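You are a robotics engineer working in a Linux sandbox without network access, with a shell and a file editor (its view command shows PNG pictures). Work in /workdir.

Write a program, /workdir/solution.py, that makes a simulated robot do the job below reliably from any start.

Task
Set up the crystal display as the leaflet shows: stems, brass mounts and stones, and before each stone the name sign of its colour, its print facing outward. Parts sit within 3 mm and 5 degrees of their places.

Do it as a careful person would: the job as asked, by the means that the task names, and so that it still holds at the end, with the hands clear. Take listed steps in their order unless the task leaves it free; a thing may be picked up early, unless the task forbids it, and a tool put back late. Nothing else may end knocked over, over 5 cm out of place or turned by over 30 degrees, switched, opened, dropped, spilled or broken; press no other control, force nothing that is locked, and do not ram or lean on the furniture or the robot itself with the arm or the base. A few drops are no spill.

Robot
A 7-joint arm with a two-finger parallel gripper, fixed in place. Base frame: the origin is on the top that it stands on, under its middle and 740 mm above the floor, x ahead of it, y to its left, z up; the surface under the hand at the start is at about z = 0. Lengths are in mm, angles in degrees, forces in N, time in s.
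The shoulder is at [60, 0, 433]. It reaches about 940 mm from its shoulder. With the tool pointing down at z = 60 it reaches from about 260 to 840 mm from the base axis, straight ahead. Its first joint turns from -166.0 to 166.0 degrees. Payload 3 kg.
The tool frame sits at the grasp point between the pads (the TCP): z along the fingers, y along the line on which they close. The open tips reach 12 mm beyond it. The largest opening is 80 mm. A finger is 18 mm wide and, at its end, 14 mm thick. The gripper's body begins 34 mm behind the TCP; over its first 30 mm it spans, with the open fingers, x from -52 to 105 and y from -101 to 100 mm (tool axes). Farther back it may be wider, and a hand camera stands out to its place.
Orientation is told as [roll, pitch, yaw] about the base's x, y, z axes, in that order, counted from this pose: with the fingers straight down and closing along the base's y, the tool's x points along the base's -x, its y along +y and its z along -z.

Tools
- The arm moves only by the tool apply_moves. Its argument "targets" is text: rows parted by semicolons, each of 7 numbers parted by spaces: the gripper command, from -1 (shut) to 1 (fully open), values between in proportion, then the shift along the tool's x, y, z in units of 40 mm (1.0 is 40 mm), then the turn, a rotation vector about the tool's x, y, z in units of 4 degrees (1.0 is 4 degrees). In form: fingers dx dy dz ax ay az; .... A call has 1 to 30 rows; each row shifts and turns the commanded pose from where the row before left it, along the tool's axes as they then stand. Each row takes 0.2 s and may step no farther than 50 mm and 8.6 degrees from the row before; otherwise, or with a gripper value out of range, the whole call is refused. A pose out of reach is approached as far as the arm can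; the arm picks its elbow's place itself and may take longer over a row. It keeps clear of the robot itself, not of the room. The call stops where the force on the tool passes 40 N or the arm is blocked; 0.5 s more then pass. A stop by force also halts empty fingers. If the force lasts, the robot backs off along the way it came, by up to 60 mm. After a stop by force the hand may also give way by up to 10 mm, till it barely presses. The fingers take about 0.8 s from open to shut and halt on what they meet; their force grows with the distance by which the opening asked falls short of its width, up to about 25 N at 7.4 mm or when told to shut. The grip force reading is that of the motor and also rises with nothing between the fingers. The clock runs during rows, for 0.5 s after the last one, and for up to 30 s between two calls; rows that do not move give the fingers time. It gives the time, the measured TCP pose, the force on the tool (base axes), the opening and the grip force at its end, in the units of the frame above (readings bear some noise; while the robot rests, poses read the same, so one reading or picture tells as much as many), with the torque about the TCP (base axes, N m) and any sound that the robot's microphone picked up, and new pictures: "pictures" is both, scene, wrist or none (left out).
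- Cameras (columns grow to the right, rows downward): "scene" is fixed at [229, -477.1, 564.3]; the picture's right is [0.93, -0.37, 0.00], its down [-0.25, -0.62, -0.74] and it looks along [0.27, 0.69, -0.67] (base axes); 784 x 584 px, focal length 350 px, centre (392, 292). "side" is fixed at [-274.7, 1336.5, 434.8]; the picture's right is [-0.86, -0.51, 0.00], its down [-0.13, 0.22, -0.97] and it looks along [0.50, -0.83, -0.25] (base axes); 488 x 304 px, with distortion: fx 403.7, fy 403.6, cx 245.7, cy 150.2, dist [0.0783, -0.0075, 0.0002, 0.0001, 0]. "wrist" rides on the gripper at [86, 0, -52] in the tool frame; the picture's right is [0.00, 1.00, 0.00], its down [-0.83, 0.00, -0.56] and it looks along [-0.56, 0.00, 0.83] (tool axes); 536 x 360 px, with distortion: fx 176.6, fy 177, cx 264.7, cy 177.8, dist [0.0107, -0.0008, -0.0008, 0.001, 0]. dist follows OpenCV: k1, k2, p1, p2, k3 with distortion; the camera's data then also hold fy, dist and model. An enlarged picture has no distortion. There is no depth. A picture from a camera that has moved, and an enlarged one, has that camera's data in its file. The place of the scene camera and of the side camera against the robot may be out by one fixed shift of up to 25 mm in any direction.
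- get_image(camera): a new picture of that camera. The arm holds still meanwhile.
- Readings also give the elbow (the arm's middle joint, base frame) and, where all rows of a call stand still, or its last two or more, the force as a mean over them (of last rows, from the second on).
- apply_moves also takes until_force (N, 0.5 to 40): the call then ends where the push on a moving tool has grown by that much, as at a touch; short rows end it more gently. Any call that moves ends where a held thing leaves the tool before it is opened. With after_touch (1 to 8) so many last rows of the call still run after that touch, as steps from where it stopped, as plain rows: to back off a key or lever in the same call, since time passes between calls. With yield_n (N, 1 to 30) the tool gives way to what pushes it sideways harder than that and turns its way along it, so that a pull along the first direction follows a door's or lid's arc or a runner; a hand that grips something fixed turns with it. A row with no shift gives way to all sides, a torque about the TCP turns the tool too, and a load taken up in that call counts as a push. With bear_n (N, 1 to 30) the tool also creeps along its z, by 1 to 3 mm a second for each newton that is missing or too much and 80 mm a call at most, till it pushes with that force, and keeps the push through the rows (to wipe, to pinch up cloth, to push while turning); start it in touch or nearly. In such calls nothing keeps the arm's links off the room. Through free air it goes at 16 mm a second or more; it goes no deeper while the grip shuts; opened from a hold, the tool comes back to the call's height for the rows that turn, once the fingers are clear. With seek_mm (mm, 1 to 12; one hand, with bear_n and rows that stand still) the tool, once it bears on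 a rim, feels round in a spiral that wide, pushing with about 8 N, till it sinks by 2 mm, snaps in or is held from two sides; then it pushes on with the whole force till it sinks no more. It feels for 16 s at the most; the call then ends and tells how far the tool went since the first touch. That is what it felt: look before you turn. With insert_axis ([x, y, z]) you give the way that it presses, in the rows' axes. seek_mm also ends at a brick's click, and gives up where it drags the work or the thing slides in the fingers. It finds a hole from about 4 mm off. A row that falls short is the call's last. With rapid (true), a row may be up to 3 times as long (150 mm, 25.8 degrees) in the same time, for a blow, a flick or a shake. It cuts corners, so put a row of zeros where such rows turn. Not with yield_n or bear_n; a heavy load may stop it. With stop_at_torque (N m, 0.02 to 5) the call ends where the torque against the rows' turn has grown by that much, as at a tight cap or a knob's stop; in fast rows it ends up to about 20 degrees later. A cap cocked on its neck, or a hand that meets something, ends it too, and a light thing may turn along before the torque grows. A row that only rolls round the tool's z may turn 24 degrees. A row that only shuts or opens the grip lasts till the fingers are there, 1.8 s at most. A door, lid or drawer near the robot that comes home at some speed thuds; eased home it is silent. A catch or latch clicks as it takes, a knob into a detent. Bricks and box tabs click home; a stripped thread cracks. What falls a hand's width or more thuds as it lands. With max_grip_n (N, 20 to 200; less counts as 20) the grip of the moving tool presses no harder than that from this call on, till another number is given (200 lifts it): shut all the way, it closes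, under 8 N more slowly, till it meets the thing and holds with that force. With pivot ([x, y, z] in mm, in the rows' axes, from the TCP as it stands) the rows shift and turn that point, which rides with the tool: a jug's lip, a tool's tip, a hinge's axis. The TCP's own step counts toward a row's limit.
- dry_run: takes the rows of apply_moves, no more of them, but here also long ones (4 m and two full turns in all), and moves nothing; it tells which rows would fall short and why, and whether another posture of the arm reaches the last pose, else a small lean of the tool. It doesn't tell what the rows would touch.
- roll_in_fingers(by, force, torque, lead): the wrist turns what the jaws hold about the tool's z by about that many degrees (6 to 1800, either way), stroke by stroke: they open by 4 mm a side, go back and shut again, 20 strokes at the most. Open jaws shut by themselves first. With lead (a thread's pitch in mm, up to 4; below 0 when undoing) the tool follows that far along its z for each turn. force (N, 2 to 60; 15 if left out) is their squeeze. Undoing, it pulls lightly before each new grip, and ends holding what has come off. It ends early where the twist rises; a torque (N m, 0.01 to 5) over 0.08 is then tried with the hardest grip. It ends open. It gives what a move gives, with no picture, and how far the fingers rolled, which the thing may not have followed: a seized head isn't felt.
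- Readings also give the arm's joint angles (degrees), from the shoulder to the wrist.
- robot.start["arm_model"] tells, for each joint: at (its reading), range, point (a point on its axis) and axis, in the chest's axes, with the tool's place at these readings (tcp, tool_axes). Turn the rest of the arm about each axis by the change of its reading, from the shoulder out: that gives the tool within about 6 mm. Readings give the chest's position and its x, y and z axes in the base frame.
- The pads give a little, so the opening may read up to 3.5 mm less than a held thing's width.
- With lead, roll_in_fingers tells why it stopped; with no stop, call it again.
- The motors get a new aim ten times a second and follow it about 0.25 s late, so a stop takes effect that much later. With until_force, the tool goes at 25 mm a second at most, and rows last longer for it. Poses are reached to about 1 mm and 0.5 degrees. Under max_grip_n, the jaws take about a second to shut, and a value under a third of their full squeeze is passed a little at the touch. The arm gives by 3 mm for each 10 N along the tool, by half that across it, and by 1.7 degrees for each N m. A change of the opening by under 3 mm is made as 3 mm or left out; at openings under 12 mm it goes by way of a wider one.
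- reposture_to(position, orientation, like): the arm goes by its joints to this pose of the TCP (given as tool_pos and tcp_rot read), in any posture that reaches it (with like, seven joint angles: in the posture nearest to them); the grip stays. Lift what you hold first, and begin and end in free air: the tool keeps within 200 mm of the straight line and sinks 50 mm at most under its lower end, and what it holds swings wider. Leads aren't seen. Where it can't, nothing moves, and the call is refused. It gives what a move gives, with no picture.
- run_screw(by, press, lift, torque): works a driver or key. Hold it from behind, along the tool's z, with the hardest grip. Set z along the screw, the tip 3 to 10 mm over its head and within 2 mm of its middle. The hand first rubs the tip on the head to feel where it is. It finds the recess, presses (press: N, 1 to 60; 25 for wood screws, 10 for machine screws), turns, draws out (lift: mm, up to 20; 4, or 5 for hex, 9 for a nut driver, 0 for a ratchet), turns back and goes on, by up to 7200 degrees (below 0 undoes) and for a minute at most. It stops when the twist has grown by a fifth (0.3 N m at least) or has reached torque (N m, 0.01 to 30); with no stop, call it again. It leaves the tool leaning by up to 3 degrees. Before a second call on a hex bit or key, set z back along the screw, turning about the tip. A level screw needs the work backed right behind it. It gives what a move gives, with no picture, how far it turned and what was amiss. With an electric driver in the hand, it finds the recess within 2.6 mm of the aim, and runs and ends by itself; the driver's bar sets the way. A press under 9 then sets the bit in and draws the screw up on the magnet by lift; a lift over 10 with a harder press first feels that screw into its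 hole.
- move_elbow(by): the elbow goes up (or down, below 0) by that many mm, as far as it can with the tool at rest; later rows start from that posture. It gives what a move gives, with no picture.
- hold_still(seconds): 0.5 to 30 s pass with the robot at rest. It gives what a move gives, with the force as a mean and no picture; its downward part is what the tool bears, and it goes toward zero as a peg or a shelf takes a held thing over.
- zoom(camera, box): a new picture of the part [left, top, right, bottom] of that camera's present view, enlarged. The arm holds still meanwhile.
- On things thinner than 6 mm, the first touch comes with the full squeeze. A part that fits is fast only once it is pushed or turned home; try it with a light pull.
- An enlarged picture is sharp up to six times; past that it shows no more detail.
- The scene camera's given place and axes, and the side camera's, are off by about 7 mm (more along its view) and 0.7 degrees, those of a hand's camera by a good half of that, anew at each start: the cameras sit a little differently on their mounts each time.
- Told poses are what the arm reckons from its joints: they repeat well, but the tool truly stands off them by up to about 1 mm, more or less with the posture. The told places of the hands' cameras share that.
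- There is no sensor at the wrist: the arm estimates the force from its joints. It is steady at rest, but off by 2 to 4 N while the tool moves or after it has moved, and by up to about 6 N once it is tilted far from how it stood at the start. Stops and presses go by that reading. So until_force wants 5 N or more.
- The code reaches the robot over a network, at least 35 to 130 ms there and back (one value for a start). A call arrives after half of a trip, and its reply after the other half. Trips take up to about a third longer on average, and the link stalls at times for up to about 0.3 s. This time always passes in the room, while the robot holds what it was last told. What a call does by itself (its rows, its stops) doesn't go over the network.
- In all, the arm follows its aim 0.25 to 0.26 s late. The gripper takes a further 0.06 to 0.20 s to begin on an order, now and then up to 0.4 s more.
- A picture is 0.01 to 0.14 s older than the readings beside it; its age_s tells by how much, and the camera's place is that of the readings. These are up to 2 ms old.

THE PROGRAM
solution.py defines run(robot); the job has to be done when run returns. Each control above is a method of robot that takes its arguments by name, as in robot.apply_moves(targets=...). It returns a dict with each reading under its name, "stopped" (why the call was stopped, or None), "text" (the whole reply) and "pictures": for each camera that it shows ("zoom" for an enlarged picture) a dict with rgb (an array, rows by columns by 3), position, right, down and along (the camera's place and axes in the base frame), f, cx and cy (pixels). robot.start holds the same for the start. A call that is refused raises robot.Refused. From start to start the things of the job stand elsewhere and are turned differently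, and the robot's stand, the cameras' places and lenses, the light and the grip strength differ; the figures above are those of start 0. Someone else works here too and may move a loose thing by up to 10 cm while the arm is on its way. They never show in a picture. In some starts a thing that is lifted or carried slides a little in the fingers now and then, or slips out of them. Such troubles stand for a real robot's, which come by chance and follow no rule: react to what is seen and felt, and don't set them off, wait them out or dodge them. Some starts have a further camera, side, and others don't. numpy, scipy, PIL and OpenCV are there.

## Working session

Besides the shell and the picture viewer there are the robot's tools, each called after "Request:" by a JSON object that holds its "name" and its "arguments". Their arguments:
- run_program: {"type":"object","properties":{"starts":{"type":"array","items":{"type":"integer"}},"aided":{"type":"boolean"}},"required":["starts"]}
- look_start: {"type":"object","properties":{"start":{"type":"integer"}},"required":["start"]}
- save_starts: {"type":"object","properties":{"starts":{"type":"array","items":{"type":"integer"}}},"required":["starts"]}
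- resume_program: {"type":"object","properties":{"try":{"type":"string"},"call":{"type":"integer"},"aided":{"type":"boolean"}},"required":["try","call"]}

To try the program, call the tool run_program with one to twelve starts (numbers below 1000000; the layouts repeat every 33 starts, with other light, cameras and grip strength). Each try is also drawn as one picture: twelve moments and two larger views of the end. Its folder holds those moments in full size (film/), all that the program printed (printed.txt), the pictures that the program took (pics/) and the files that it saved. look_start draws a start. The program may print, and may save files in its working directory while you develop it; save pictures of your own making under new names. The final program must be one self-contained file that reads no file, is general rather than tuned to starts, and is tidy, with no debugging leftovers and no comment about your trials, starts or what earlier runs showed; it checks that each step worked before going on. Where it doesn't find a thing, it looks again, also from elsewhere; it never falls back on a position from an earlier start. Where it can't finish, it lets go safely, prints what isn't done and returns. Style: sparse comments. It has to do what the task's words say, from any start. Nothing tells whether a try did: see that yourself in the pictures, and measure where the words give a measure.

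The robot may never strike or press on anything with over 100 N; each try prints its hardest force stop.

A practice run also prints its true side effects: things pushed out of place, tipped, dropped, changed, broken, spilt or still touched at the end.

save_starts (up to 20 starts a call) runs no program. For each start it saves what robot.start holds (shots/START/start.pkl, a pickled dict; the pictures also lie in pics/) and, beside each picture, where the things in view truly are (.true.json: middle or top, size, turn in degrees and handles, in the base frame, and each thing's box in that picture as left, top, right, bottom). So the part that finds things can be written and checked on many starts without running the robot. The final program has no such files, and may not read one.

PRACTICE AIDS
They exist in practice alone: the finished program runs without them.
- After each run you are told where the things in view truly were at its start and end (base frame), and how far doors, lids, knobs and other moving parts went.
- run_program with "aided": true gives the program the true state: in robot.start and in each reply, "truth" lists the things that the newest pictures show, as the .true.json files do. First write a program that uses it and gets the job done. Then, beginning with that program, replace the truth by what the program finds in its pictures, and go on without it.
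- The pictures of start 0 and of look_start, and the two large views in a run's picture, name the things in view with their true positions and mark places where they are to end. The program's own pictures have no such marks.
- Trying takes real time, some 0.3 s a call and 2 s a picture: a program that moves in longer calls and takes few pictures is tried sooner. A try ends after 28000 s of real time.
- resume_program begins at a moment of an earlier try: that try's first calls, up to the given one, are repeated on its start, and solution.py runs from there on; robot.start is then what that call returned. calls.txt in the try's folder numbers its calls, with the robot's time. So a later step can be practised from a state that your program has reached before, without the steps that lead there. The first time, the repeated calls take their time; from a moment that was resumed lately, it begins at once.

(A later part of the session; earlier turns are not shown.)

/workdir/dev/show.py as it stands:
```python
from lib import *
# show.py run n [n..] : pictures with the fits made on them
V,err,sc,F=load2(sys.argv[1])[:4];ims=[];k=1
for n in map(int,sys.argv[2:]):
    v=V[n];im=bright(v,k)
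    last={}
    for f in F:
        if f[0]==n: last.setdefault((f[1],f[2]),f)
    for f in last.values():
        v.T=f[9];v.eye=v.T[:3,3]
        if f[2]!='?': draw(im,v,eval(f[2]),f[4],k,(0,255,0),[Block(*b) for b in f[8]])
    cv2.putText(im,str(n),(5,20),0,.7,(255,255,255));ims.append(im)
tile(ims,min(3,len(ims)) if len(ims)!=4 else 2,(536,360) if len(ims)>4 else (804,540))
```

Request:
{"name": "run_program", "arguments": {"starts": [149,150,151,165,166,167,168,169,170,171,172,173], "aided": true}}

```text
start 149: the program ran to its end; ended at 1194 s after 793 calls; force stops 0; side effects: none; picture: runs/035_start149/film.png
truly, at the start (base frame, mm): short brass stem middle [265.0, 244.0, 42.0], turned -45.0 degrees; brass mount middle [179.0, 139.0, 13.0], turned -124.0 degrees; purple amethyst stone middle [496.0, -474.0, 33.0], turned 19.0 degrees; purple name sign middle [559.0, -155.0, 28.0], turned -44.0 degrees; medium brass stem middle [194.0, 315.0, 57.0], turned -45.0 degrees; brass mount middle [442.0, 37.0, 13.0], turned -148.0 degrees; pink rose quartz stone middle [807.0, -234.0, 22.0], turned -117.0 degrees; pink name sign middle [614.0, -97.0, 28.0], turned -44.0 degrees; long brass stem middle [159.0, 350.0, 72.0], turned -45.0 degrees; brass mount middle [399.0, 103.0, 13.0], turned 58.0 degrees; green malachite stone middle [610.0, -268.0, 29.0], turned -10.0 degrees; green name sign middle [503.0, -213.0, 28.0], turned -44.0 degrees; medium brass stem middle [301.0, 209.0, 57.0], turned -45.0 degrees; brass mount middle [351.0, 344.0, 13.0], turned -116.0 degrees; blue lapis stone middle [346.0, -330.0, 35.0], turned -36.0 degrees; blue name sign middle [586.0, -126.0, 28.0], turned -44.0 degrees
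truly, at the end (base frame, mm): short brass stem middle [461.0, -110.0, 44.0], turned -150.0 degrees; brass mount middle [329.0, 21.0, 104.0], turned -63.0 degrees; purple amethyst stone middle [286.0, 66.0, 114.0], turned -45.0 degrees; purple name sign middle [248.0, 28.0, 40.0], turned -45.0 degrees; medium brass stem middle [330.0, 21.0, 59.0], turned -119.0 degrees; brass mount middle [461.0, -110.0, 74.0], turned -178.0 degrees; pink rose quartz stone middle [329.0, 21.0, 133.0], turned 79.0 degrees; pink name sign middle [293.0, -16.0, 40.0], turned -45.0 degrees; long brass stem middle [374.0, -23.0, 74.0], turned -120.0 degrees; brass mount middle [286.0, 66.0, 74.0], turned 89.0 degrees; green malachite stone middle [373.0, -22.0, 170.0], turned 95.0 degrees; green name sign middle [336.0, -59.0, 40.0], turned -45.0 degrees; medium brass stem middle [417.0, -67.0, 59.0], turned -90.0 degrees; brass mount middle [417.0, -67.0, 105.0], turned 170.0 degrees; blue lapis stone middle [418.0, -68.0, 146.0], turned -45.0 degrees; blue name sign middle [380.0, -104.0, 40.0], turned -45.0 degrees

start 150: the program ran to its end; ended at 1186 s after 744 calls; force stops 0; side effects: none; picture: runs/035_start150/film.png
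truly, at the start (base frame, mm): short brass stem middle [310.0, 35.0, 42.0], turned -90.0 degrees; brass mount middle [24.0, -214.0, 13.0], turned -2.0 degrees; purple amethyst stone middle [241.0, -572.0, 33.0], turned -87.0 degrees; purple name sign middle [207.0, -460.0, 28.0], turned -93.0 degrees; medium brass stem middle [310.0, 135.0, 57.0], turned -90.0 degrees; brass mount middle [323.0, -98.0, 13.0], turned -114.0 degrees; pink rose quartz stone middle [240.0, -758.0, 22.0], turned -26.0 degrees; pink name sign middle [287.0, -465.0, 28.0], turned -93.0 degrees; long brass stem middle [310.0, 185.0, 72.0], turned -90.0 degrees; brass mount middle [235.0, 235.0, 13.0], turned 88.0 degrees; green malachite stone middle [364.0, -582.0, 29.0], turned -170.0 degrees; green name sign middle [127.0, -456.0, 28.0], turned -93.0 degrees; medium brass stem middle [310.0, -15.0, 57.0], turned -90.0 degrees; brass mount middle [411.0, 205.0, 13.0], turned 113.0 degrees; blue lapis stone middle [220.0, -639.0, 35.0], turned -106.0 degrees; blue name sign middle [247.0, -462.0, 28.0], turned -93.0 degrees
truly, at the end (base frame, mm): short brass stem middle [226.0, -367.0, 44.0], turned -149.0 degrees; brass mount middle [226.0, -367.0, 75.0], turned 60.0 degrees; purple amethyst stone middle [222.0, -118.0, 114.0], turned -89.0 degrees; purple name sign middle [169.0, -120.0, 40.0], turned -89.0 degrees; medium brass stem middle [222.0, -181.0, 59.0], turned -103.0 degrees; brass mount middle [222.0, -119.0, 74.0], turned -156.0 degrees; pink rose quartz stone middle [223.0, -182.0, 133.0], turned 141.0 degrees; pink name sign middle [171.0, -181.0, 40.0], turned -89.0 degrees; long brass stem middle [224.0, -243.0, 74.0], turned -179.0 degrees; brass mount middle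 [225.0, -305.0, 105.0], turned -46.0 degrees; green malachite stone middle [224.0, -244.0, 170.0], turned -64.0 degrees; green name sign middle [172.0, -244.0, 40.0], turned -89.0 degrees; medium brass stem middle [226.0, -305.0, 59.0], turned -149.0 degrees; brass mount middle [223.0, -243.0, 134.0], turned 22.0 degrees; blue lapis stone middle [224.0, -305.0, 147.0], turned -89.0 degrees; blue name sign middle [173.0, -305.0, 40.0], turned -88.0 degrees

start 151: the program ran to its end; ended at 1199 s after 820 calls; force stops 0; side effects: none; picture: runs/035_start151/film.png
truly, at the start (base frame, mm): short brass stem middle [265.0, 315.0, 42.0], turned -45.0 degrees; brass mount middle [185.0, 530.0, 13.0], turned 60.0 degrees; purple amethyst stone middle [678.0, -166.0, 33.0], turned 52.0 degrees; purple name sign middle [571.0, -65.0, 28.0], turned -46.0 degrees; medium brass stem middle [194.0, 385.0, 57.0], turned -45.0 degrees; brass mount middle [170.0, 184.0, 13.0], turned -18.0 degrees; pink rose quartz stone middle [432.0, -213.0, 22.0], turned 22.0 degrees; pink name sign middle [628.0, -9.0, 28.0], turned -46.0 degrees; long brass stem middle [159.0, 421.0, 72.0], turned -45.0 degrees; brass mount middle [65.0, 391.0, 13.0], turned -75.0 degrees; green malachite stone middle [323.0, -199.0, 29.0], turned 130.0 degrees; green name sign middle [514.0, -121.0, 28.0], turned -46.0 degrees; medium brass stem middle [301.0, 279.0, 57.0], turned -45.0 degrees; brass mount middle [415.0, 497.0, 13.0], turned 30.0 degrees; blue lapis stone middle [612.0, -243.0, 35.0], turned 39.0 degrees; blue name sign middle [599.0, -37.0, 28.0], turned -46.0 degrees
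truly, at the end (base frame, mm): short brass stem middle [461.0, -40.0, 44.0], turned -135.0 degrees; brass mount middle [374.0, 47.0, 134.0], turned 0.0 degrees; purple amethyst stone middle [286.0, 134.0, 114.0], turned 76.0 degrees; purple name sign middle [249.0, 99.0, 40.0], turned -45.0 degrees; medium brass stem middle [329.0, 92.0, 59.0], turned -135.0 degrees; brass mount middle [286.0, 135.0, 74.0], turned 41.0 degrees; pink rose quartz stone middle [330.0, 91.0, 133.0], turned 51.0 degrees; pink name sign middle [293.0, 55.0, 40.0], turned -45.0 degrees; long brass stem middle [374.0, 48.0, 74.0], turned -120.0 degrees; brass mount middle [329.0, 91.0, 104.0], turned -60.0 degrees; green malachite stone middle [374.0, 47.0, 170.0], turned -156.0 degrees; green name sign middle [336.0, 11.0, 40.0], turned -45.0 degrees; medium brass stem middle [417.0, 4.0, 59.0], turned -91.0 degrees; brass mount middle [418.0, 4.0, 105.0], turned 165.0 degrees; blue lapis stone middle [418.0, 2.0, 146.0], turned 45.0 degrees; blue name sign middle [381.0, -33.0, 40.0], turned -45.0 degrees

start 165: the program ran to its end; ended at 1086 s after 719 calls; force stops 0; side effects: none; picture: runs/035_start165/film.png
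truly, at the start (base frame, mm): short brass stem middle [436.0, 438.0, 42.0], turned -89.0 degrees; brass mount middle [207.0, 419.0, 13.0], turned -126.0 degrees; purple amethyst stone middle [151.0, -256.0, 33.0], turned -136.0 degrees; purple name sign middle [317.0, -65.0, 28.0], turned -95.0 degrees; medium brass stem middle [435.0, 538.0, 57.0], turned -89.0 degrees; brass mount middle [311.0, 667.0, 13.0], turned -10.0 degrees; pink rose quartz stone middle [445.0, -211.0, 22.0], turned -93.0 degrees; pink name sign middle [396.0, -73.0, 28.0], turned -95.0 degrees; long brass stem middle [434.0, 588.0, 72.0], turned -89.0 degrees; brass mount middle [164.0, 537.0, 13.0], turned -126.0 degrees; green malachite stone middle [405.0, -331.0, 29.0], turned 68.0 degrees; green name sign middle [237.0, -58.0, 28.0], turned -95.0 degrees; medium brass stem middle [436.0, 388.0, 57.0], turned -89.0 degrees; brass mount middle [531.0, 616.0, 13.0], turned -121.0 degrees; blue lapis stone middle [244.0, -230.0, 35.0], turned 173.0 degrees; blue name sign middle [356.0, -69.0, 28.0], turned -95.0 degrees
truly, at the end (base frame, mm): short brass stem middle [298.0, 46.0, 44.0], turned -105.0 degrees; brass mount middle [298.0, 47.0, 75.0], turned 145.0 degrees; purple amethyst stone middle [298.0, 294.0, 114.0], turned 30.0 degrees; purple name sign middle [246.0, 294.0, 40.0], turned -90.0 degrees; medium brass stem middle [298.0, 232.0, 59.0], turned -75.0 degrees; brass mount middle [298.0, 170.0, 134.0], turned 126.0 degrees; pink rose quartz stone middle [297.0, 232.0, 133.0], turned 13.0 degrees; pink name sign middle [246.0, 232.0, 40.0], turned -90.0 degrees; long brass stem middle [297.0, 170.0, 74.0], turned 75.0 degrees; brass mount middle [298.0, 232.0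, 104.0], turned -155.0 degrees; green malachite stone middle [298.0, 170.0, 170.0], turned 143.0 degrees; green name sign middle [246.0, 170.0, 40.0], turned -90.0 degrees; medium brass stem middle [298.0, 108.0, 59.0], turned -150.0 degrees; brass mount middle [298.0, 108.0, 105.0], turned 59.0 degrees; blue lapis stone middle [297.0, 108.0, 147.0], turned -90.0 degrees; blue name sign middle [246.0, 108.0, 40.0], turned -90.0 degrees

start 166: the program ran to its end; ended at 2766 s after 1834 calls; force stops 0; side effects: none; picture: runs/035_start166/film.png
truly, at the start (base frame, mm): short brass stem middle [390.0, 338.0, 42.0], turned -92.0 degrees; brass mount middle [427.0, 205.0, 13.0], turned 81.0 degrees; purple amethyst stone middle [305.0, -324.0, 33.0], turned -155.0 degrees; purple name sign middle [337.0, -152.0, 28.0], turned -95.0 degrees; medium brass stem middle [394.0, 438.0, 57.0], turned -92.0 degrees; brass mount middle [150.0, 281.0, 13.0], turned -98.0 degrees; pink rose quartz stone middle [423.0, -284.0, 22.0], turned 6.0 degrees; pink name sign middle [417.0, -158.0, 28.0], turned -95.0 degrees; long brass stem middle [396.0, 488.0, 72.0], turned -92.0 degrees; brass mount middle [561.0, 493.0, 13.0], turned -93.0 degrees; green malachite stone middle [144.0, -254.0, 29.0], turned 168.0 degrees; green name sign middle [258.0, -146.0, 28.0], turned -95.0 degrees; medium brass stem middle [389.0, 288.0, 57.0], turned -92.0 degrees; brass mount middle [394.0, 144.0, 13.0], turned 86.0 degrees; blue lapis stone middle [198.0, -378.0, 35.0], turned 132.0 degrees; blue name sign middle [377.0, -155.0, 28.0], turned -95.0 degrees
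truly, at the end (base frame, mm): short brass stem middle [298.0, -54.0, 44.0], turned -90.0 degrees; brass mount middle [298.0, -54.0, 74.0], turned 51.0 degrees; purple amethyst stone middle [298.0, 193.0, 114.0], turned 30.0 degrees; purple name sign middle [417.0, -159.0, 28.0], turned -95.0 degrees; medium brass stem middle [298.0, 132.0, 59.0], turned -60.0 degrees; brass mount middle [298.0, 132.0, 104.0], turned -157.0 degrees; pink rose quartz stone middle [298.0, 131.0, 133.0], turned 20.0 degrees; pink name sign middle [246.0, 132.0, 40.0], turned -90.0 degrees; long brass stem middle [299.0, 70.0, 74.0], turned -75.0 degrees; brass mount middle [299.0, 70.0, 134.0], turned 176.0 degrees; green malachite stone middle [300.0, 69.0, 170.0], turned -86.0 degrees; green name sign middle [246.0, 70.0, 40.0], turned -90.0 degrees; medium brass stem middle [298.0, 8.0, 59.0], turned -165.0 degrees; brass mount middle [298.0, 194.0, 74.0], turned 87.0 degrees; blue lapis stone middle [299.0, 7.0, 147.0], turned -179.0 degrees; blue name sign middle [246.0, 8.0, 40.0], turned -90.0 degrees

start 167: the program ran to its end; ended at 1086 s after 715 calls; force stops 0; side effects: none; picture: runs/035_start167/film.png
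truly, at the start (base frame, mm): short brass stem middle [316.0, 264.0, 42.0], turned -43.0 degrees; brass mount middle [483.0, 82.0, 13.0], turned -18.0 degrees; purple amethyst stone middle [849.0, -290.0, 33.0], turned -75.0 degrees; purple name sign middle [605.0, -203.0, 28.0], turned -55.0 degrees; medium brass stem middle [244.0, 332.0, 57.0], turned -43.0 degrees; brass mount middle [262.0, -17.0, 13.0], turned -83.0 degrees; pink rose quartz stone middle [630.0, -355.0, 22.0], turned 109.0 degrees; pink name sign middle [670.0, -157.0, 28.0], turned -55.0 degrees; long brass stem middle [207.0, 366.0, 72.0], turned -43.0 degrees; brass mount middle [124.0, 300.0, 13.0], turned 141.0 degrees; green malachite stone middle [850.0, -164.0, 29.0], turned -111.0 degrees; green name sign middle [539.0, -249.0, 28.0], turned -55.0 degrees; medium brass stem middle [353.0, 229.0, 57.0], turned -43.0 degrees; brass mount middle [456.0, 358.0, 13.0], turned 89.0 degrees; blue lapis stone middle [709.0, -251.0, 35.0], turned -28.0 degrees; blue name sign middle [637.0, -180.0, 28.0], turned -55.0 degrees
truly, at the end (base frame, mm): short brass stem middle [532.0, -110.0, 44.0], turned -105.0 degrees; brass mount middle [532.0, -111.0, 74.0], turned -47.0 degrees; purple amethyst stone middle [357.0, 65.0, 114.0], turned 135.0 degrees; purple name sign middle [319.0, 28.0, 40.0], turned -45.0 degrees; medium brass stem middle [400.0, 21.0, 59.0], turned -105.0 degrees; brass mount middle [356.0, 65.0, 74.0], turned -23.0 degrees; pink rose quartz stone middle [400.0, 22.0, 133.0], turned 94.0 degrees; pink name sign middle [363.0, -15.0, 40.0], turned -45.0 degrees; long brass stem middle [444.0, -23.0, 74.0], turned -120.0 degrees; brass mount middle [443.0, -23.0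, 134.0], turned 67.0 degrees; green malachite stone middle [445.0, -24.0, 170.0], turned 69.0 degrees; green name sign middle [407.0, -59.0, 40.0], turned -45.0 degrees; medium brass stem middle [488.0, -67.0, 59.0], turned -150.0 degrees; brass mount middle [488.0, -66.0, 105.0], turned 29.0 degrees; blue lapis stone middle [488.0, -66.0, 147.0], turned -45.0 degrees; blue name sign middle [451.0, -103.0, 40.0], turned -45.0 degrees

start 168: the program ran to its end; ended at 1050 s after 737 calls; force stops 0; side effects: none; picture: runs/035_start168/film.png
truly, at the start (base frame, mm): short brass stem middle [316.0, 254.0, 42.0], turned -39.0 degrees; brass mount middle [424.0, 178.0, 13.0], turned 111.0 degrees; purple amethyst stone middle [717.0, -298.0, 33.0], turned 53.0 degrees; purple name sign middle [608.0, -132.0, 28.0], turned -48.0 degrees; medium brass stem middle [238.0, 317.0, 57.0], turned -39.0 degrees; brass mount middle [484.0, 113.0, 13.0], turned 138.0 degrees; pink rose quartz stone middle [323.0, -227.0, 22.0], turned -112.0 degrees; pink name sign middle [667.0, -78.0, 28.0], turned -48.0 degrees; long brass stem middle [199.0, 348.0, 72.0], turned -39.0 degrees; brass mount middle [352.0, 339.0, 13.0], turned 65.0 degrees; green malachite stone middle [528.0, 23.0, 29.0], turned 141.0 degrees; green name sign middle [549.0, -186.0, 28.0], turned -48.0 degrees; medium brass stem middle [355.0, 222.0, 57.0], turned -39.0 degrees; brass mount middle [223.0, 211.0, 13.0], turned -23.0 degrees; blue lapis stone middle [476.0, -257.0, 35.0], turned 34.0 degrees; blue name sign middle [637.0, -105.0, 28.0], turned -48.0 degrees
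truly, at the end (base frame, mm): short brass stem middle [496.0, -75.0, 44.0], turned -135.0 degrees; brass mount middle [321.0, 101.0, 74.0], turned 142.0 degrees; purple amethyst stone middle [322.0, 101.0, 114.0], turned -105.0 degrees; purple name sign middle [284.0, 64.0, 40.0], turned -45.0 degrees; medium brass stem middle [364.0, 57.0, 59.0], turned -119.0 degrees; brass mount middle [497.0, -75.0, 74.0], turned 153.0 degrees; pink rose quartz stone middle [365.0, 57.0, 133.0], turned -69.0 degrees; pink name sign middle [328.0, 20.0, 40.0], turned -45.0 degrees; long brass stem middle [409.0, 13.0, 74.0], turned -120.0 degrees; brass mount middle [409.0, 13.0, 134.0], turned 16.0 degrees; green malachite stone middle [408.0, 14.0, 170.0], turned -171.0 degrees; green name sign middle [372.0, -24.0, 40.0], turned -45.0 degrees; medium brass stem middle [453.0, -31.0, 59.0], turned -61.0 degrees; brass mount middle [452.0, -31.0, 105.0], turned -82.0 degrees; blue lapis stone middle [452.0, -32.0, 147.0], turned 45.0 degrees; blue name sign middle [416.0, -68.0, 40.0], turned -45.0 degrees

start 169: the program ran to its end; ended at 1202 s after 820 calls; force stops 0; side effects: none; picture: runs/035_start169/film.png
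truly, at the start (base frame, mm): short brass stem middle [410.0, 424.0, 42.0], turned -92.0 degrees; brass mount middle [144.0, 402.0, 13.0], turned -124.0 degrees; purple amethyst stone middle [305.0, -210.0, 33.0], turned 103.0 degrees; purple name sign middle [260.0, -53.0, 28.0], turned -93.0 degrees; medium brass stem middle [413.0, 524.0, 57.0], turned -92.0 degrees; brass mount middle [516.0, 401.0, 13.0], turned 77.0 degrees; pink rose quartz stone middle [409.0, 20.0, 22.0], turned 174.0 degrees; pink name sign middle [339.0, -57.0, 28.0], turned -93.0 degrees; long brass stem middle [415.0, 574.0, 72.0], turned -92.0 degrees; brass mount middle [208.0, 557.0, 13.0], turned 10.0 degrees; green malachite stone middle [144.0, -267.0, 29.0], turned -73.0 degrees; green name sign middle [180.0, -49.0, 28.0], turned -93.0 degrees; medium brass stem middle [409.0, 374.0, 57.0], turned -92.0 degrees; brass mount middle [399.0, 239.0, 13.0], turned -30.0 degrees; blue lapis stone middle [320.0, -137.0, 35.0], turned -115.0 degrees; blue name sign middle [299.0, -55.0, 28.0], turned -93.0 degrees
truly, at the end (base frame, mm): short brass stem middle [298.0, 46.0, 44.0], turned -105.0 degrees; brass mount middle [299.0, 46.0, 74.0], turned 176.0 degrees; purple amethyst stone middle [299.0, 295.0, 114.0], turned -150.0 degrees; purple name sign middle [246.0, 294.0, 40.0], turned -90.0 degrees; medium brass stem middle [298.0, 232.0, 59.0], turned -90.0 degrees; brass mount middle [299.0, 108.0, 105.0], turned -14.0 degrees; pink rose quartz stone middle [298.0, 232.0, 133.0], turned -172.0 degrees; pink name sign middle [246.0, 232.0, 40.0], turned -90.0 degrees; long brass stem middle [298.0, 171.0, 74.0], turned 75.0 degrees; brass mount middle [298.0, 171.0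, 134.0], turned 10.0 degrees; green malachite stone middle [298.0, 172.0, 170.0], turned 46.0 degrees; green name sign middle [246.0, 170.0, 40.0], turned -91.0 degrees; medium brass stem middle [298.0, 108.0, 59.0], turned -165.0 degrees; brass mount middle [298.0, 294.0, 74.0], turned -16.0 degrees; blue lapis stone middle [299.0, 107.0, 147.0], turned -90.0 degrees; blue name sign middle [246.0, 108.0, 40.0], turned -90.0 degrees

start 170: the program ran to its end; ended at 1162 s after 779 calls; force stops 0; side effects: none; picture: runs/035_start170/film.png
truly, at the start (base frame, mm): short brass stem middle [427.0, 10.0, 42.0], turned -90.0 degrees; brass mount middle [610.0, 16.0, 13.0], turned -46.0 degrees; purple amethyst stone middle [120.0, -446.0, 33.0], turned 83.0 degrees; purple name sign middle [319.0, -514.0, 28.0], turned -113.0 degrees; medium brass stem middle [427.0, 110.0, 57.0], turned -90.0 degrees; brass mount middle [341.0, 203.0, 13.0], turned 115.0 degrees; pink rose quartz stone middle [261.0, -671.0, 22.0], turned 103.0 degrees; pink name sign middle [393.0, -546.0, 28.0], turned -113.0 degrees; long brass stem middle [427.0, 160.0, 72.0], turned -90.0 degrees; brass mount middle [546.0, 0.0, 13.0], turned 2.0 degrees; green malachite stone middle [517.0, -596.0, 29.0], turned 138.0 degrees; green name sign middle [245.0, -483.0, 28.0], turned -113.0 degrees; medium brass stem middle [427.0, -40.0, 57.0], turned -90.0 degrees; brass mount middle [167.0, -123.0, 13.0], turned 110.0 degrees; blue lapis stone middle [399.0, -677.0, 35.0], turned -157.0 degrees; blue name sign middle [356.0, -530.0, 28.0], turned -113.0 degrees
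truly, at the end (base frame, mm): short brass stem middle [298.0, -354.0, 44.0], turned 180.0 degrees; brass mount middle [298.0, -168.0, 104.0], turned 104.0 degrees; purple amethyst stone middle [298.0, -106.0, 114.0], turned 30.0 degrees; purple name sign middle [246.0, -106.0, 40.0], turned -90.0 degrees; medium brass stem middle [297.0, -168.0, 59.0], turned -165.0 degrees; brass mount middle [299.0, -292.0, 105.0], turned 41.0 degrees; pink rose quartz stone middle [299.0, -168.0, 133.0], turned -60.0 degrees; pink name sign middle [246.0, -168.0, 40.0], turned -90.0 degrees; long brass stem middle [298.0, -230.0, 74.0], turned -165.0 degrees; brass mount middle [298.0, -106.0, 74.0], turned -44.0 degrees; green malachite stone middle [298.0, -231.0, 170.0], turned 152.0 degrees; green name sign middle [246.0, -230.0, 40.0], turned -90.0 degrees; medium brass stem middle [298.0, -292.0, 59.0], turned -120.0 degrees; brass mount middle [298.0, -355.0, 74.0], turned 124.0 degrees; blue lapis stone middle [298.0, -292.0, 147.0], turned -180.0 degrees; blue name sign middle [246.0, -292.0, 40.0], turned -90.0 degrees

start 171: the program ran to its end; ended at 1078 s after 732 calls; force stops 0; side effects: none; picture: runs/035_start171/film.png
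truly, at the start (base frame, mm): short brass stem middle [251.0, 335.0, 42.0], turned -44.0 degrees; brass mount middle [464.0, 116.0, 13.0], turned -59.0 degrees; purple amethyst stone middle [529.0, 39.0, 33.0], turned -148.0 degrees; purple name sign middle [573.0, -54.0, 28.0], turned -45.0 degrees; medium brass stem middle [179.0, 405.0, 57.0], turned -44.0 degrees; brass mount middle [217.0, -18.0, 13.0], turned 155.0 degrees; pink rose quartz stone middle [755.0, 70.0, 22.0], turned -102.0 degrees; pink name sign middle [630.0, 3.0, 28.0], turned -45.0 degrees; long brass stem middle [143.0, 439.0, 72.0], turned -44.0 degrees; brass mount middle [59.0, 457.0, 13.0], turned 27.0 degrees; green malachite stone middle [621.0, -216.0, 29.0], turned 35.0 degrees; green name sign middle [517.0, -111.0, 28.0], turned -45.0 degrees; medium brass stem middle [286.0, 300.0, 57.0], turned -44.0 degrees; brass mount middle [175.0, 165.0, 13.0], turned -10.0 degrees; blue lapis stone middle [537.0, -317.0, 35.0], turned 84.0 degrees; blue name sign middle [601.0, -26.0, 28.0], turned -45.0 degrees
truly, at the end (base frame, mm): short brass stem middle [461.0, -39.0, 44.0], turned -150.0 degrees; brass mount middle [461.0, -40.0, 75.0], turned -79.0 degrees; purple amethyst stone middle [286.0, 135.0, 114.0], turned -165.0 degrees; purple name sign middle [249.0, 100.0, 40.0], turned -45.0 degrees; medium brass stem middle [329.0, 91.0, 59.0], turned -60.0 degrees; brass mount middle [418.0, 4.0, 105.0], turned 139.0 degrees; pink rose quartz stone middle [331.0, 92.0, 133.0], turned -24.0 degrees; pink name sign middle [293.0, 56.0, 40.0], turned -45.0 degrees; long brass stem middle [373.0, 48.0, 74.0], turned -119.0 degrees; brass mount middle [373.0, 48.0, 134.0],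 turned -78.0 degrees; green malachite stone middle [374.0, 49.0, 170.0], turned 66.0 degrees; green name sign middle [337.0, 12.0, 40.0], turned -45.0 degrees; medium brass stem middle [417.0, 4.0, 59.0], turned -105.0 degrees; brass mount middle [286.0, 135.0, 74.0], turned 50.0 degrees; blue lapis stone middle [419.0, 3.0, 147.0], turned 135.0 degrees; blue name sign middle [380.0, -32.0, 40.0], turned -45.0 degrees

start 172: the program ran to its end; ended at 1304 s after 842 calls; force stops 0; side effects: none; picture: runs/035_start172/film.png
truly, at the start (base frame, mm): short brass stem middle [752.0, 175.0, 42.0], turned -136.0 degrees; brass mount middle [457.0, 280.0, 13.0], turned -157.0 degrees; purple amethyst stone middle [175.0, -283.0, 33.0], turned 51.0 degrees; purple name sign middle [331.0, -119.0, 28.0], turned -136.0 degrees; medium brass stem middle [824.0, 245.0, 57.0], turned -136.0 degrees; brass mount middle [437.0, 207.0, 13.0], turned -120.0 degrees; pink rose quartz stone middle [285.0, 77.0, 22.0], turned 99.0 degrees; pink name sign middle [387.0, -177.0, 28.0], turned -136.0 degrees; long brass stem middle [860.0, 280.0, 72.0], turned -136.0 degrees; brass mount middle [635.0, 371.0, 13.0], turned 95.0 degrees; green malachite stone middle [530.0, -36.0, 29.0], turned -6.0 degrees; green name sign middle [276.0, -61.0, 28.0], turned -136.0 degrees; medium brass stem middle [716.0, 140.0, 57.0], turned -136.0 degrees; brass mount middle [813.0, -1.0, 13.0], turned -72.0 degrees; blue lapis stone middle [210.0, -176.0, 35.0], turned -59.0 degrees; blue name sign middle [359.0, -148.0, 28.0], turned -136.0 degrees
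truly, at the end (base frame, mm): short brass stem middle [384.0, -37.0, 44.0], turned 45.0 degrees; brass mount middle [516.0, 94.0, 104.0], turned -127.0 degrees; purple amethyst stone middle [560.0, 138.0, 114.0], turned 164.0 degrees; purple name sign middle [523.0, 175.0, 40.0], turned -135.0 degrees; medium brass stem middle [516.0, 95.0, 59.0], turned -135.0 degrees; brass mount middle [385.0, -37.0, 74.0], turned -180.0 degrees; pink rose quartz stone middle [516.0, 94.0, 133.0], turned 99.0 degrees; pink name sign middle [480.0, 131.0, 40.0], turned -135.0 degrees; long brass stem middle [472.0, 51.0, 74.0], turned 60.0 degrees; brass mount middle [472.0, 51.0, 134.0], turned 65.0 degrees; green malachite stone middle [472.0, 51.0, 170.0], turned 8.0 degrees; green name sign middle [435.0, 87.0, 40.0], turned -135.0 degrees; medium brass stem middle [428.0, 7.0, 59.0], turned -165.0 degrees; brass mount middle [428.0, 7.0, 105.0], turned 3.0 degrees; blue lapis stone middle [427.0, 6.0, 147.0], turned -45.0 degrees; blue name sign middle [392.0, 44.0, 40.0], turned -135.0 degrees

start 173: the program ran to its end; ended at 1114 s after 721 calls; force stops 0; side effects: none; picture: runs/035_start173/film.png
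truly, at the start (base frame, mm): short brass stem middle [430.0, 270.0, 42.0], turned -93.0 degrees; brass mount middle [242.0, 280.0, 13.0], turned -140.0 degrees; purple amethyst stone middle [308.0, -315.0, 33.0], turned 78.0 degrees; purple name sign middle [245.0, -216.0, 28.0], turned -89.0 degrees; medium brass stem middle [436.0, 370.0, 57.0], turned -93.0 degrees; brass mount middle [399.0, 531.0, 13.0], turned -99.0 degrees; pink rose quartz stone middle [135.0, -396.0, 22.0], turned 139.0 degrees; pink name sign middle [325.0, -215.0, 28.0], turned -89.0 degrees; long brass stem middle [439.0, 420.0, 72.0], turned -93.0 degrees; brass mount middle [160.0, 475.0, 13.0], turned -127.0 degrees; green malachite stone middle [441.0, 31.0, 29.0], turned -67.0 degrees; green name sign middle [165.0, -217.0, 28.0], turned -89.0 degrees; medium brass stem middle [427.0, 220.0, 57.0], turned -93.0 degrees; brass mount middle [402.0, 110.0, 13.0], turned -15.0 degrees; blue lapis stone middle [80.0, -292.0, 35.0], turned 160.0 degrees; blue name sign middle [285.0, -216.0, 28.0], turned -89.0 degrees
truly, at the end (base frame, mm): short brass stem middle [298.0, -54.0, 44.0], turned -105.0 degrees; brass mount middle [298.0, 193.0, 74.0], turned -155.0 degrees; purple amethyst stone middle [297.0, 193.0, 114.0], turned -150.0 degrees; purple name sign middle [246.0, 194.0, 40.0], turned -90.0 degrees; medium brass stem middle [298.0, 132.0, 59.0], turned -45.0 degrees; brass mount middle [299.0, 8.0, 105.0], turned -159.0 degrees; pink rose quartz stone middle [298.0, 132.0, 133.0], turned -74.0 degrees; pink name sign middle [246.0, 132.0, 40.0], turned -90.0 degrees; long brass stem middle [298.0, 70.0, 74.0], turned -75.0 degrees; brass mount middle [297.0,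 132.0, 105.0], turned -157.0 degrees; green malachite stone middle [298.0, 71.0, 170.0], turned -38.0 degrees; green name sign middle [246.0, 70.0, 40.0], turned -90.0 degrees; medium brass stem middle [298.0, 8.0, 59.0], turned -165.0 degrees; brass mount middle [299.0, -54.0, 75.0], turned -105.0 degrees; blue lapis stone middle [300.0, 7.0, 147.0], turned -180.0 degrees; blue name sign middle [246.0, 8.0, 40.0], turned -90.0 degrees
```

```bash
cd /workdir && grep -h EVAL runs/035_*/printed.txt | cut -c1-150; grep -E '^(TAKE|PUT|FEEL|Trouble|Not done|DRAG|IDENT|SEARCHED F|READ|PUSH|RESCUE|DIG|SLID|SQUARED|NOTSITS)' runs/035_start166/printed.txt | grep -E 'sign|DRAG|Trouble' | sed -E 's/  +/ /g; s/ toolx \[[^]]*\]//' | cut -c1-125 | head -90
```

```text
EVAL 16 worst 2.2 OK
EVAL 16 worst 2.1 OK
EVAL 16 worst 2.2 OK
EVAL 16 worst 1.8 OK
EVAL 16 worst 392.7 [('purple name sign', [171.1, -353.3, -11.7], 0), ('green malachite stone', [2.1, -1.3, -0.7], 1)]
EVAL 16 worst 2.3 OK
EVAL 16 worst 2.2 OK
EVAL 16 worst 2.4 OK
EVAL 16 worst 1.6 OK
EVAL 16 worst 2.4 [('blue lapis stone', [-0.2, -2.4, 0.2], 0)]
EVAL 16 worst 2.1 OK
EVAL 16 worst 2.2 OK
TAKE green sign [ 258. -145. 11.] cost 6.6 (0, 28, 50, 2.5, 0.0, (0, 0), 0.0, 0.0) tilt 30/29 lean 0 t=84
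PUT green sign [246.6 70.3 23. ] on block t=117
FEEL green sign True [ 0.25 0.13 -9.24] pecks 1
TAKE purple sign [ 339. -151. 10.] cost 5.0 (0, 28, 50, 2.5, 0.0, (0, 0), 0.0, 0.0) tilt 20/19 lean 0 t=140
PUT purple sign [245.6 194.6 21.9] on block t=160
FEEL purple sign True [-0.6 -0. -8.57] pecks 1
TAKE yellow sign [ 298. -148. 10.] cost 6.8 (0, 28, 50, 2.5, 0.0, (0, 0), 0.0, 0.0) tilt 25/25 lean 0 t=183
PUT yellow sign [245.4 -53.7 22.4] on block t=203
FEEL yellow sign True [-0.3 -0.42 -8.97] pecks 1
TAKE pink sign [ 418. -158. 10.] cost 8.4 (90, 28, 4, 1.5, 0.0, (0, 12), 6, 0.0) tilt 0/0 lean 0 t=232
PUT pink sign [246.4 131.7 22.6] on block t=248
SQUARED 50 pink sign moved [-0.8 -0.4 0.6] err [0.1 0.5 0.6] lean 0/1
FEEL pink sign True [ 0.48 0.03 -7.69] pecks 1
TAKE blue sign [ 377. -155. 10.] cost 10.7 (0, 28, 50, 6, 0.0, (0, 12), 9, 0.0) tilt 35/35 lean 0 t=291
PUT blue sign [245.5 8. 22.1] on block t=313
FEEL blue sign True [-0.12 -0.07 -1.94] pecks 1
Trouble: the green stone sits askew
NOTSITS pink sign [0.02 0.32 6. ] lean 0.5 sway 0.5 [162, 163] err [0.5 0.8 5.7] lean 0/0
Trouble: the pink sign sits askew
RESCUE pink sign real 1290
DIG pink sign real 1295
TAKE purple sign [246. 194. 23.] cost 7.7 (90, 28, 4, 2, 17, (0, 0), 0.0, 0.0) tilt 40/40 lean 0 t=1030
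PUT purple sign [ 417.7 -158. 9.9] on block t=1054
SQUARED 173 purple sign moved [ 0.2 1. -2.1] err [ 0.7 0.8 -1.4] lean 0/0
FEEL purple sign True [ 0.07 1.26 -9.15] pecks 1
RESCUE pink sign real 1372
DIG pink sign real 1379
RESCUE pink sign real 1412
DIG pink sign real 1417
RESCUE pink sign real 1455
DIG pink sign real 1458
RESCUE pink sign real 1498
DIG pink sign real 1501
RESCUE pink sign real 1537
DIG pink sign real 1539
RESCUE pink sign real 1573
DIG pink sign real 1576
RESCUE pink sign real 1620
DIG pink sign real 1623
TAKE purple sign [ 417. -157. 11.] cost 7.6 (90, 28, 4, 2, 17, (0, 0), 0.0, 0.0) tilt 40/40 lean 0 t=1330
PUT purple sign [246.2 194.9 22.8] on block t=1359
SQUARED 215 purple sign moved [-0.2 0.8 -1. ] err [-0.2 1.2 -1.3] lean 0/0
FEEL purple sign True [ 0.26 -0.08 -10.29] pecks 1
RESCUE pink sign real 1705
DIG pink sign real 1708
TAKE purple sign [246. 194. 23.] cost 7.7 (90, 28, 4, 2, 17, (0, 0), 0.0, 0.0) tilt 40/40 lean 0 t=1398
PUT purple sign [ 417.3 -157.7 9.8] on block t=1422
SQUARED 225 purple sign moved [-0.2 1.2 -2.2] err [ 0.2 1.2 -0.3] lean 0/0
FEEL purple sign True [ 0.5 0.61 -9.17] pecks 1
RESCUE pink sign real 1787
DIG pink sign real 1790
TAKE purple sign [ 417. -157. 10.] cost 7.6 (90, 28, 4, 1.5, 0.0, (0, 12), 6, 0.0) tilt 0/0 lean 0 t=1465
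PUT purple sign [246. 194.6 22.5] on block t=1488
SQUARED 235 purple sign moved [-0.2 -0.8 0.2] err [-0.4 0.6 -0.1] lean 0/0
FEEL purple sign True [ 0.05 0.15 -6.68] pecks 1
RESCUE pink sign real 1852
DIG pink sign real 1854
TAKE purple sign [246. 194. 23.] cost 7.8 (90, 28, 4, 2, 17, (0, 0), 0.0, 0.0) tilt 40/40 lean 0 t=1526
PUT purple sign [ 417.2 -157.8 10.5] on block t=1549
SQUARED 245 purple sign moved [ 0.3 1. -1.8] err [ 0.1 1.4 -1.2] lean 1/1
FEEL purple sign True [ 0.4 0.89 -9.21] pecks 1
RESCUE pink sign real 1923
DIG pink sign real 1926
TAKE purple sign [ 417. -157. 10.] cost 8.1 (90, 28, 4, 2, 17, (0, 0), 0.0, 0.0) tilt 40/40 lean 0 t=1886
PUT purple sign [246.2 193.9 22.5] on block t=1907
SQUARED 305 purple sign moved [-0.4 1.1 -1.2] err [-0.4 1.3 -1.1] lean 1/0
FEEL purple sign True [-0.51 -0.06 -9.71] pecks 1
RESCUE pink sign real 2259
DIG pink sign real 2262
TAKE purple sign [246. 193. 23.] cost 7.9 (90, 28, 4, 2, 17, (0, 0), 0.0, 0.0) tilt 40/40 lean 0 t=1950
PUT purple sign [ 417.2 -157.8 10. ] on block t=1973
SQUARED 315 purple sign moved [ 0.1 1.2 -2.6] err [ 0.8 0.9 -1.1] lean 0/0
FEEL purple sign True [ 0.63 0.85 -9.48] pecks 1
RESCUE pink sign real 2337
DIG pink sign real 2339
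RESCUE pink sign real 2363
DIG pink sign real 2366
RESCUE pink sign real 2397
DIG pink sign real 2400
RESCUE pink sign real 2432
DIG pink sign real 2434
RESCUE pink sign real 2465
DIG pink sign real 2468
RESCUE pink sign real 2497
DIG pink sign real 2500
RESCUE pink sign real 2540
DIG pink sign real 2543
TAKE purple sign [ 416. -158. 10.] cost 7.5 (90, 28, 4, 2, 17, (0, 0), 0.0, 0.0) tilt 40/40 lean 0 t=2247
PUT purple sign [246.3 195. 22.8] on block t=2274
SQUARED 357 purple sign moved [-0.4 0.8 -1. ] err [-0.4 1.9 -0.8] lean 0/0
```

```bash
cd /workdir && grep -n -B14 -A32 'NOTSITS pink sign' runs/035_start166/printed.txt | sed -E 's/  +/ /g' | cut -c1-140 | head -60; cd dev; python show.py 035_start166 162 163 164 165
```

```text
1047- fit#161 measure STONES["green" score 0.77 seen 2.30 d [ 2.92 -0.61 0.07] [0. 0. 0.]
1048- fit#161 measure STONES["green" score 0.79 seen 2.31 d [ 3.1 -0.68 -0.01] [ 0.26 1.19 -0. ]
1049- fit#161 measure STONES["green" score 0.80 seen 2.31 d [-0.01 -0.08 0.08] [ 0.63 -0.33 -0.04]
1050-NOTSITS green stone [ 3.09 -0.76 0.08] lean 1.2 sway 3.7 [159, 160, 161] err [0.4 0.4 1.4] lean 1/1
1051-Trouble: the green stone sits askew
1052- fit#162 check_seat BASE score 0.92 seen 0.33 d [-0.34 0.29 -0.71] [ 0. 0. -0.02]
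1053- fit#163 check_seat BASE score 0.87 seen 0.54 d [ 0.4 -0.03 0.14] [0. 0. 0.]
1054- fit#163 measure SIGN.shape score 0.80 seen 0.85 d [-0.23 -0.19 0.05] [0. 0. 0.]
1055- fit#163 measure SIGN.shape score 0.80 seen 0.85 d [-0.16 -0.17 0.02] [-0. -0.56 0. ]
1056- fit#163 sits SIGN.shape score 0.81 seen 0.85 d [-0. -0.05 0.02] [0. 0. 0.]
1057-SITS purple sign [-0.16 -0.17 0.02] lean 0.6 sway 0.4 [162, 163] err [ 0.4 0.3 -0.3] lean 1/0
1058- fit#163 measure SIGN.shape score 0.85 seen 0.18 d [0.02 0.28 0. ] [0. 0. 0.]
1059- fit#163 measure SIGN.shape score 0.84 seen 0.18 d [0.06 0.26 0. ] [ 0. 0.18 -0. ]
1060- fit#163 sits SIGN.shape score 0.76 seen 0.17 d [-0.14 0.08 0.02] [0. 0. 0.]
1061:NOTSITS pink sign [0.02 0.32 6. ] lean 0.5 sway 0.5 [162, 163] err [0.5 0.8 5.7] lean 0/0
1062- fit#164 check_seat BASE score 0.76 seen 0.47 d [-0.91 -0.1 0.24] [0. 0. 0.01]
1063- print#164 [0.22 0. 1.92 0.42 2.71]
1064- read pink sign read lean 180 front [-1. 0. -0.]
1065-Trouble: the pink sign sits askew
1066- fit#163 measure STONES["purple score 0.76 seen 1.58 d [-0.82 -0.48 -0.14] [0. 0. 0.]
1067- fit#163 measure STONES["purple score 0.74 seen 1.58 d [-0.74 -0.47 -0. ] [ 0.29 -0.46 0. ]
1068- fit#163 measure STONES["purple score 0.77 seen 1.58 d [-0.13 -0.04 -0.31] [-0.04 0.31 0.3 ]
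1069-SITS purple stone [-0.87 -0.51 -0.31] lean 0.3 sway 1.2 [162, 163] err [-0.3 -0.2 0.9] lean 0/0
1070- fit#163 measure STONES["pink"] score 0.94 seen 1.44 d [0.67 0.43 0.04] [0. 0. 0.]
1071- fit#163 measure STONES["pink"] score 0.94 seen 1.45 d [ 0.69 0.44 -0. ] [-0.23 0.35 -0. ]
1072- fit#163 measure STONES["pink"] score 0.95 seen 1.45 d [0.1 0.02 0.12] [-0.02 0.14 0.03]
1073-SITS pink stone [0.78 0.46 0.12] lean 0.6 sway 1.1 [162, 163] err [-0.7 -0.3 1.1] lean 1/0
1074-RESCUE pink sign real 1290
1075-DIG pink sign real 1295
1076-TAKE purple sign [246. 194. 23.] cost 7.7 (90, 28, 4, 2, 17, (0, 0), 0.0, 0.0) tilt 40/40 lean 0 t=1030
1077- slide [0. 0. 0.] miss [0.5 0.5 0.6] F [-0.4 0.6 0.2] w 18.4 
1078- fit#166 check_seat BASE score 0.93 seen 0.14 d [ 0.33 0.53 -0.54] [0. 0. 0.08]
1079- fit#166 measure SIGN.shape score 0.76 seen 1.00 d [-0.25 -0.31 0.03] [0. 0. 0.]
1080- slide [ 0.69 0.53 -40.72] {'until_force': 10} miss [ 0.41 -0.13 0.32] F [1.4 0.6 0.6] w 18.4 
1081- fit#167 check_seat BASE score 0.89 seen 0.13 d [ 0.21 -0.19 0.38] [ 0. 0. -0.04]
1082- fit#167 measure SIGN.shape score 0.73 seen 0.67 d [-0.32 -0.31 -0.03] [0. 0. 0.]
1083- slide [ -0.16 -18.86 -22.43] {'until_force': 10} miss [ 0.26 0.06 -0.97] F [1.5 0.9 0.5] w 18.4 
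1084- slide [0. 0. 0.] miss [-0.1 0.1 0.1] F [1.5 0.9 0.5] w 4.1 
1085- truth purple name sign [246. 193. 56.] yaw -90.0 tilt 0
1086- slide [ 0. 0. 16.] {'until_force': 25} miss [-0.2 -0.2 0.1] F [0.1 0.8 0.6] w 4.1 
1087- truth purple name sign [246. 214. 112.] yaw -90.0 tilt 0
1088- slide [-0.02 20.72 56.28] {'until_force': 25} miss [0.02 0.08 0.22] F [ 0.5 -0.5 -1.7] w 4.1 
1089-PUT purple sign [ 417.7 -158. 9.9] on block t=1054
1090- truth purple name sign [261. 234. 193.] yaw -90.0 tilt 0
1091- truth purple name sign [407. 85. 189.] yaw -93.0 tilt 2
1092- truth purple name sign [ 445. -112. 199.] yaw -95.0 tilt 0
1093- truth purple name sign [ 421. -107. 118.] yaw -94.0 tilt 0
```

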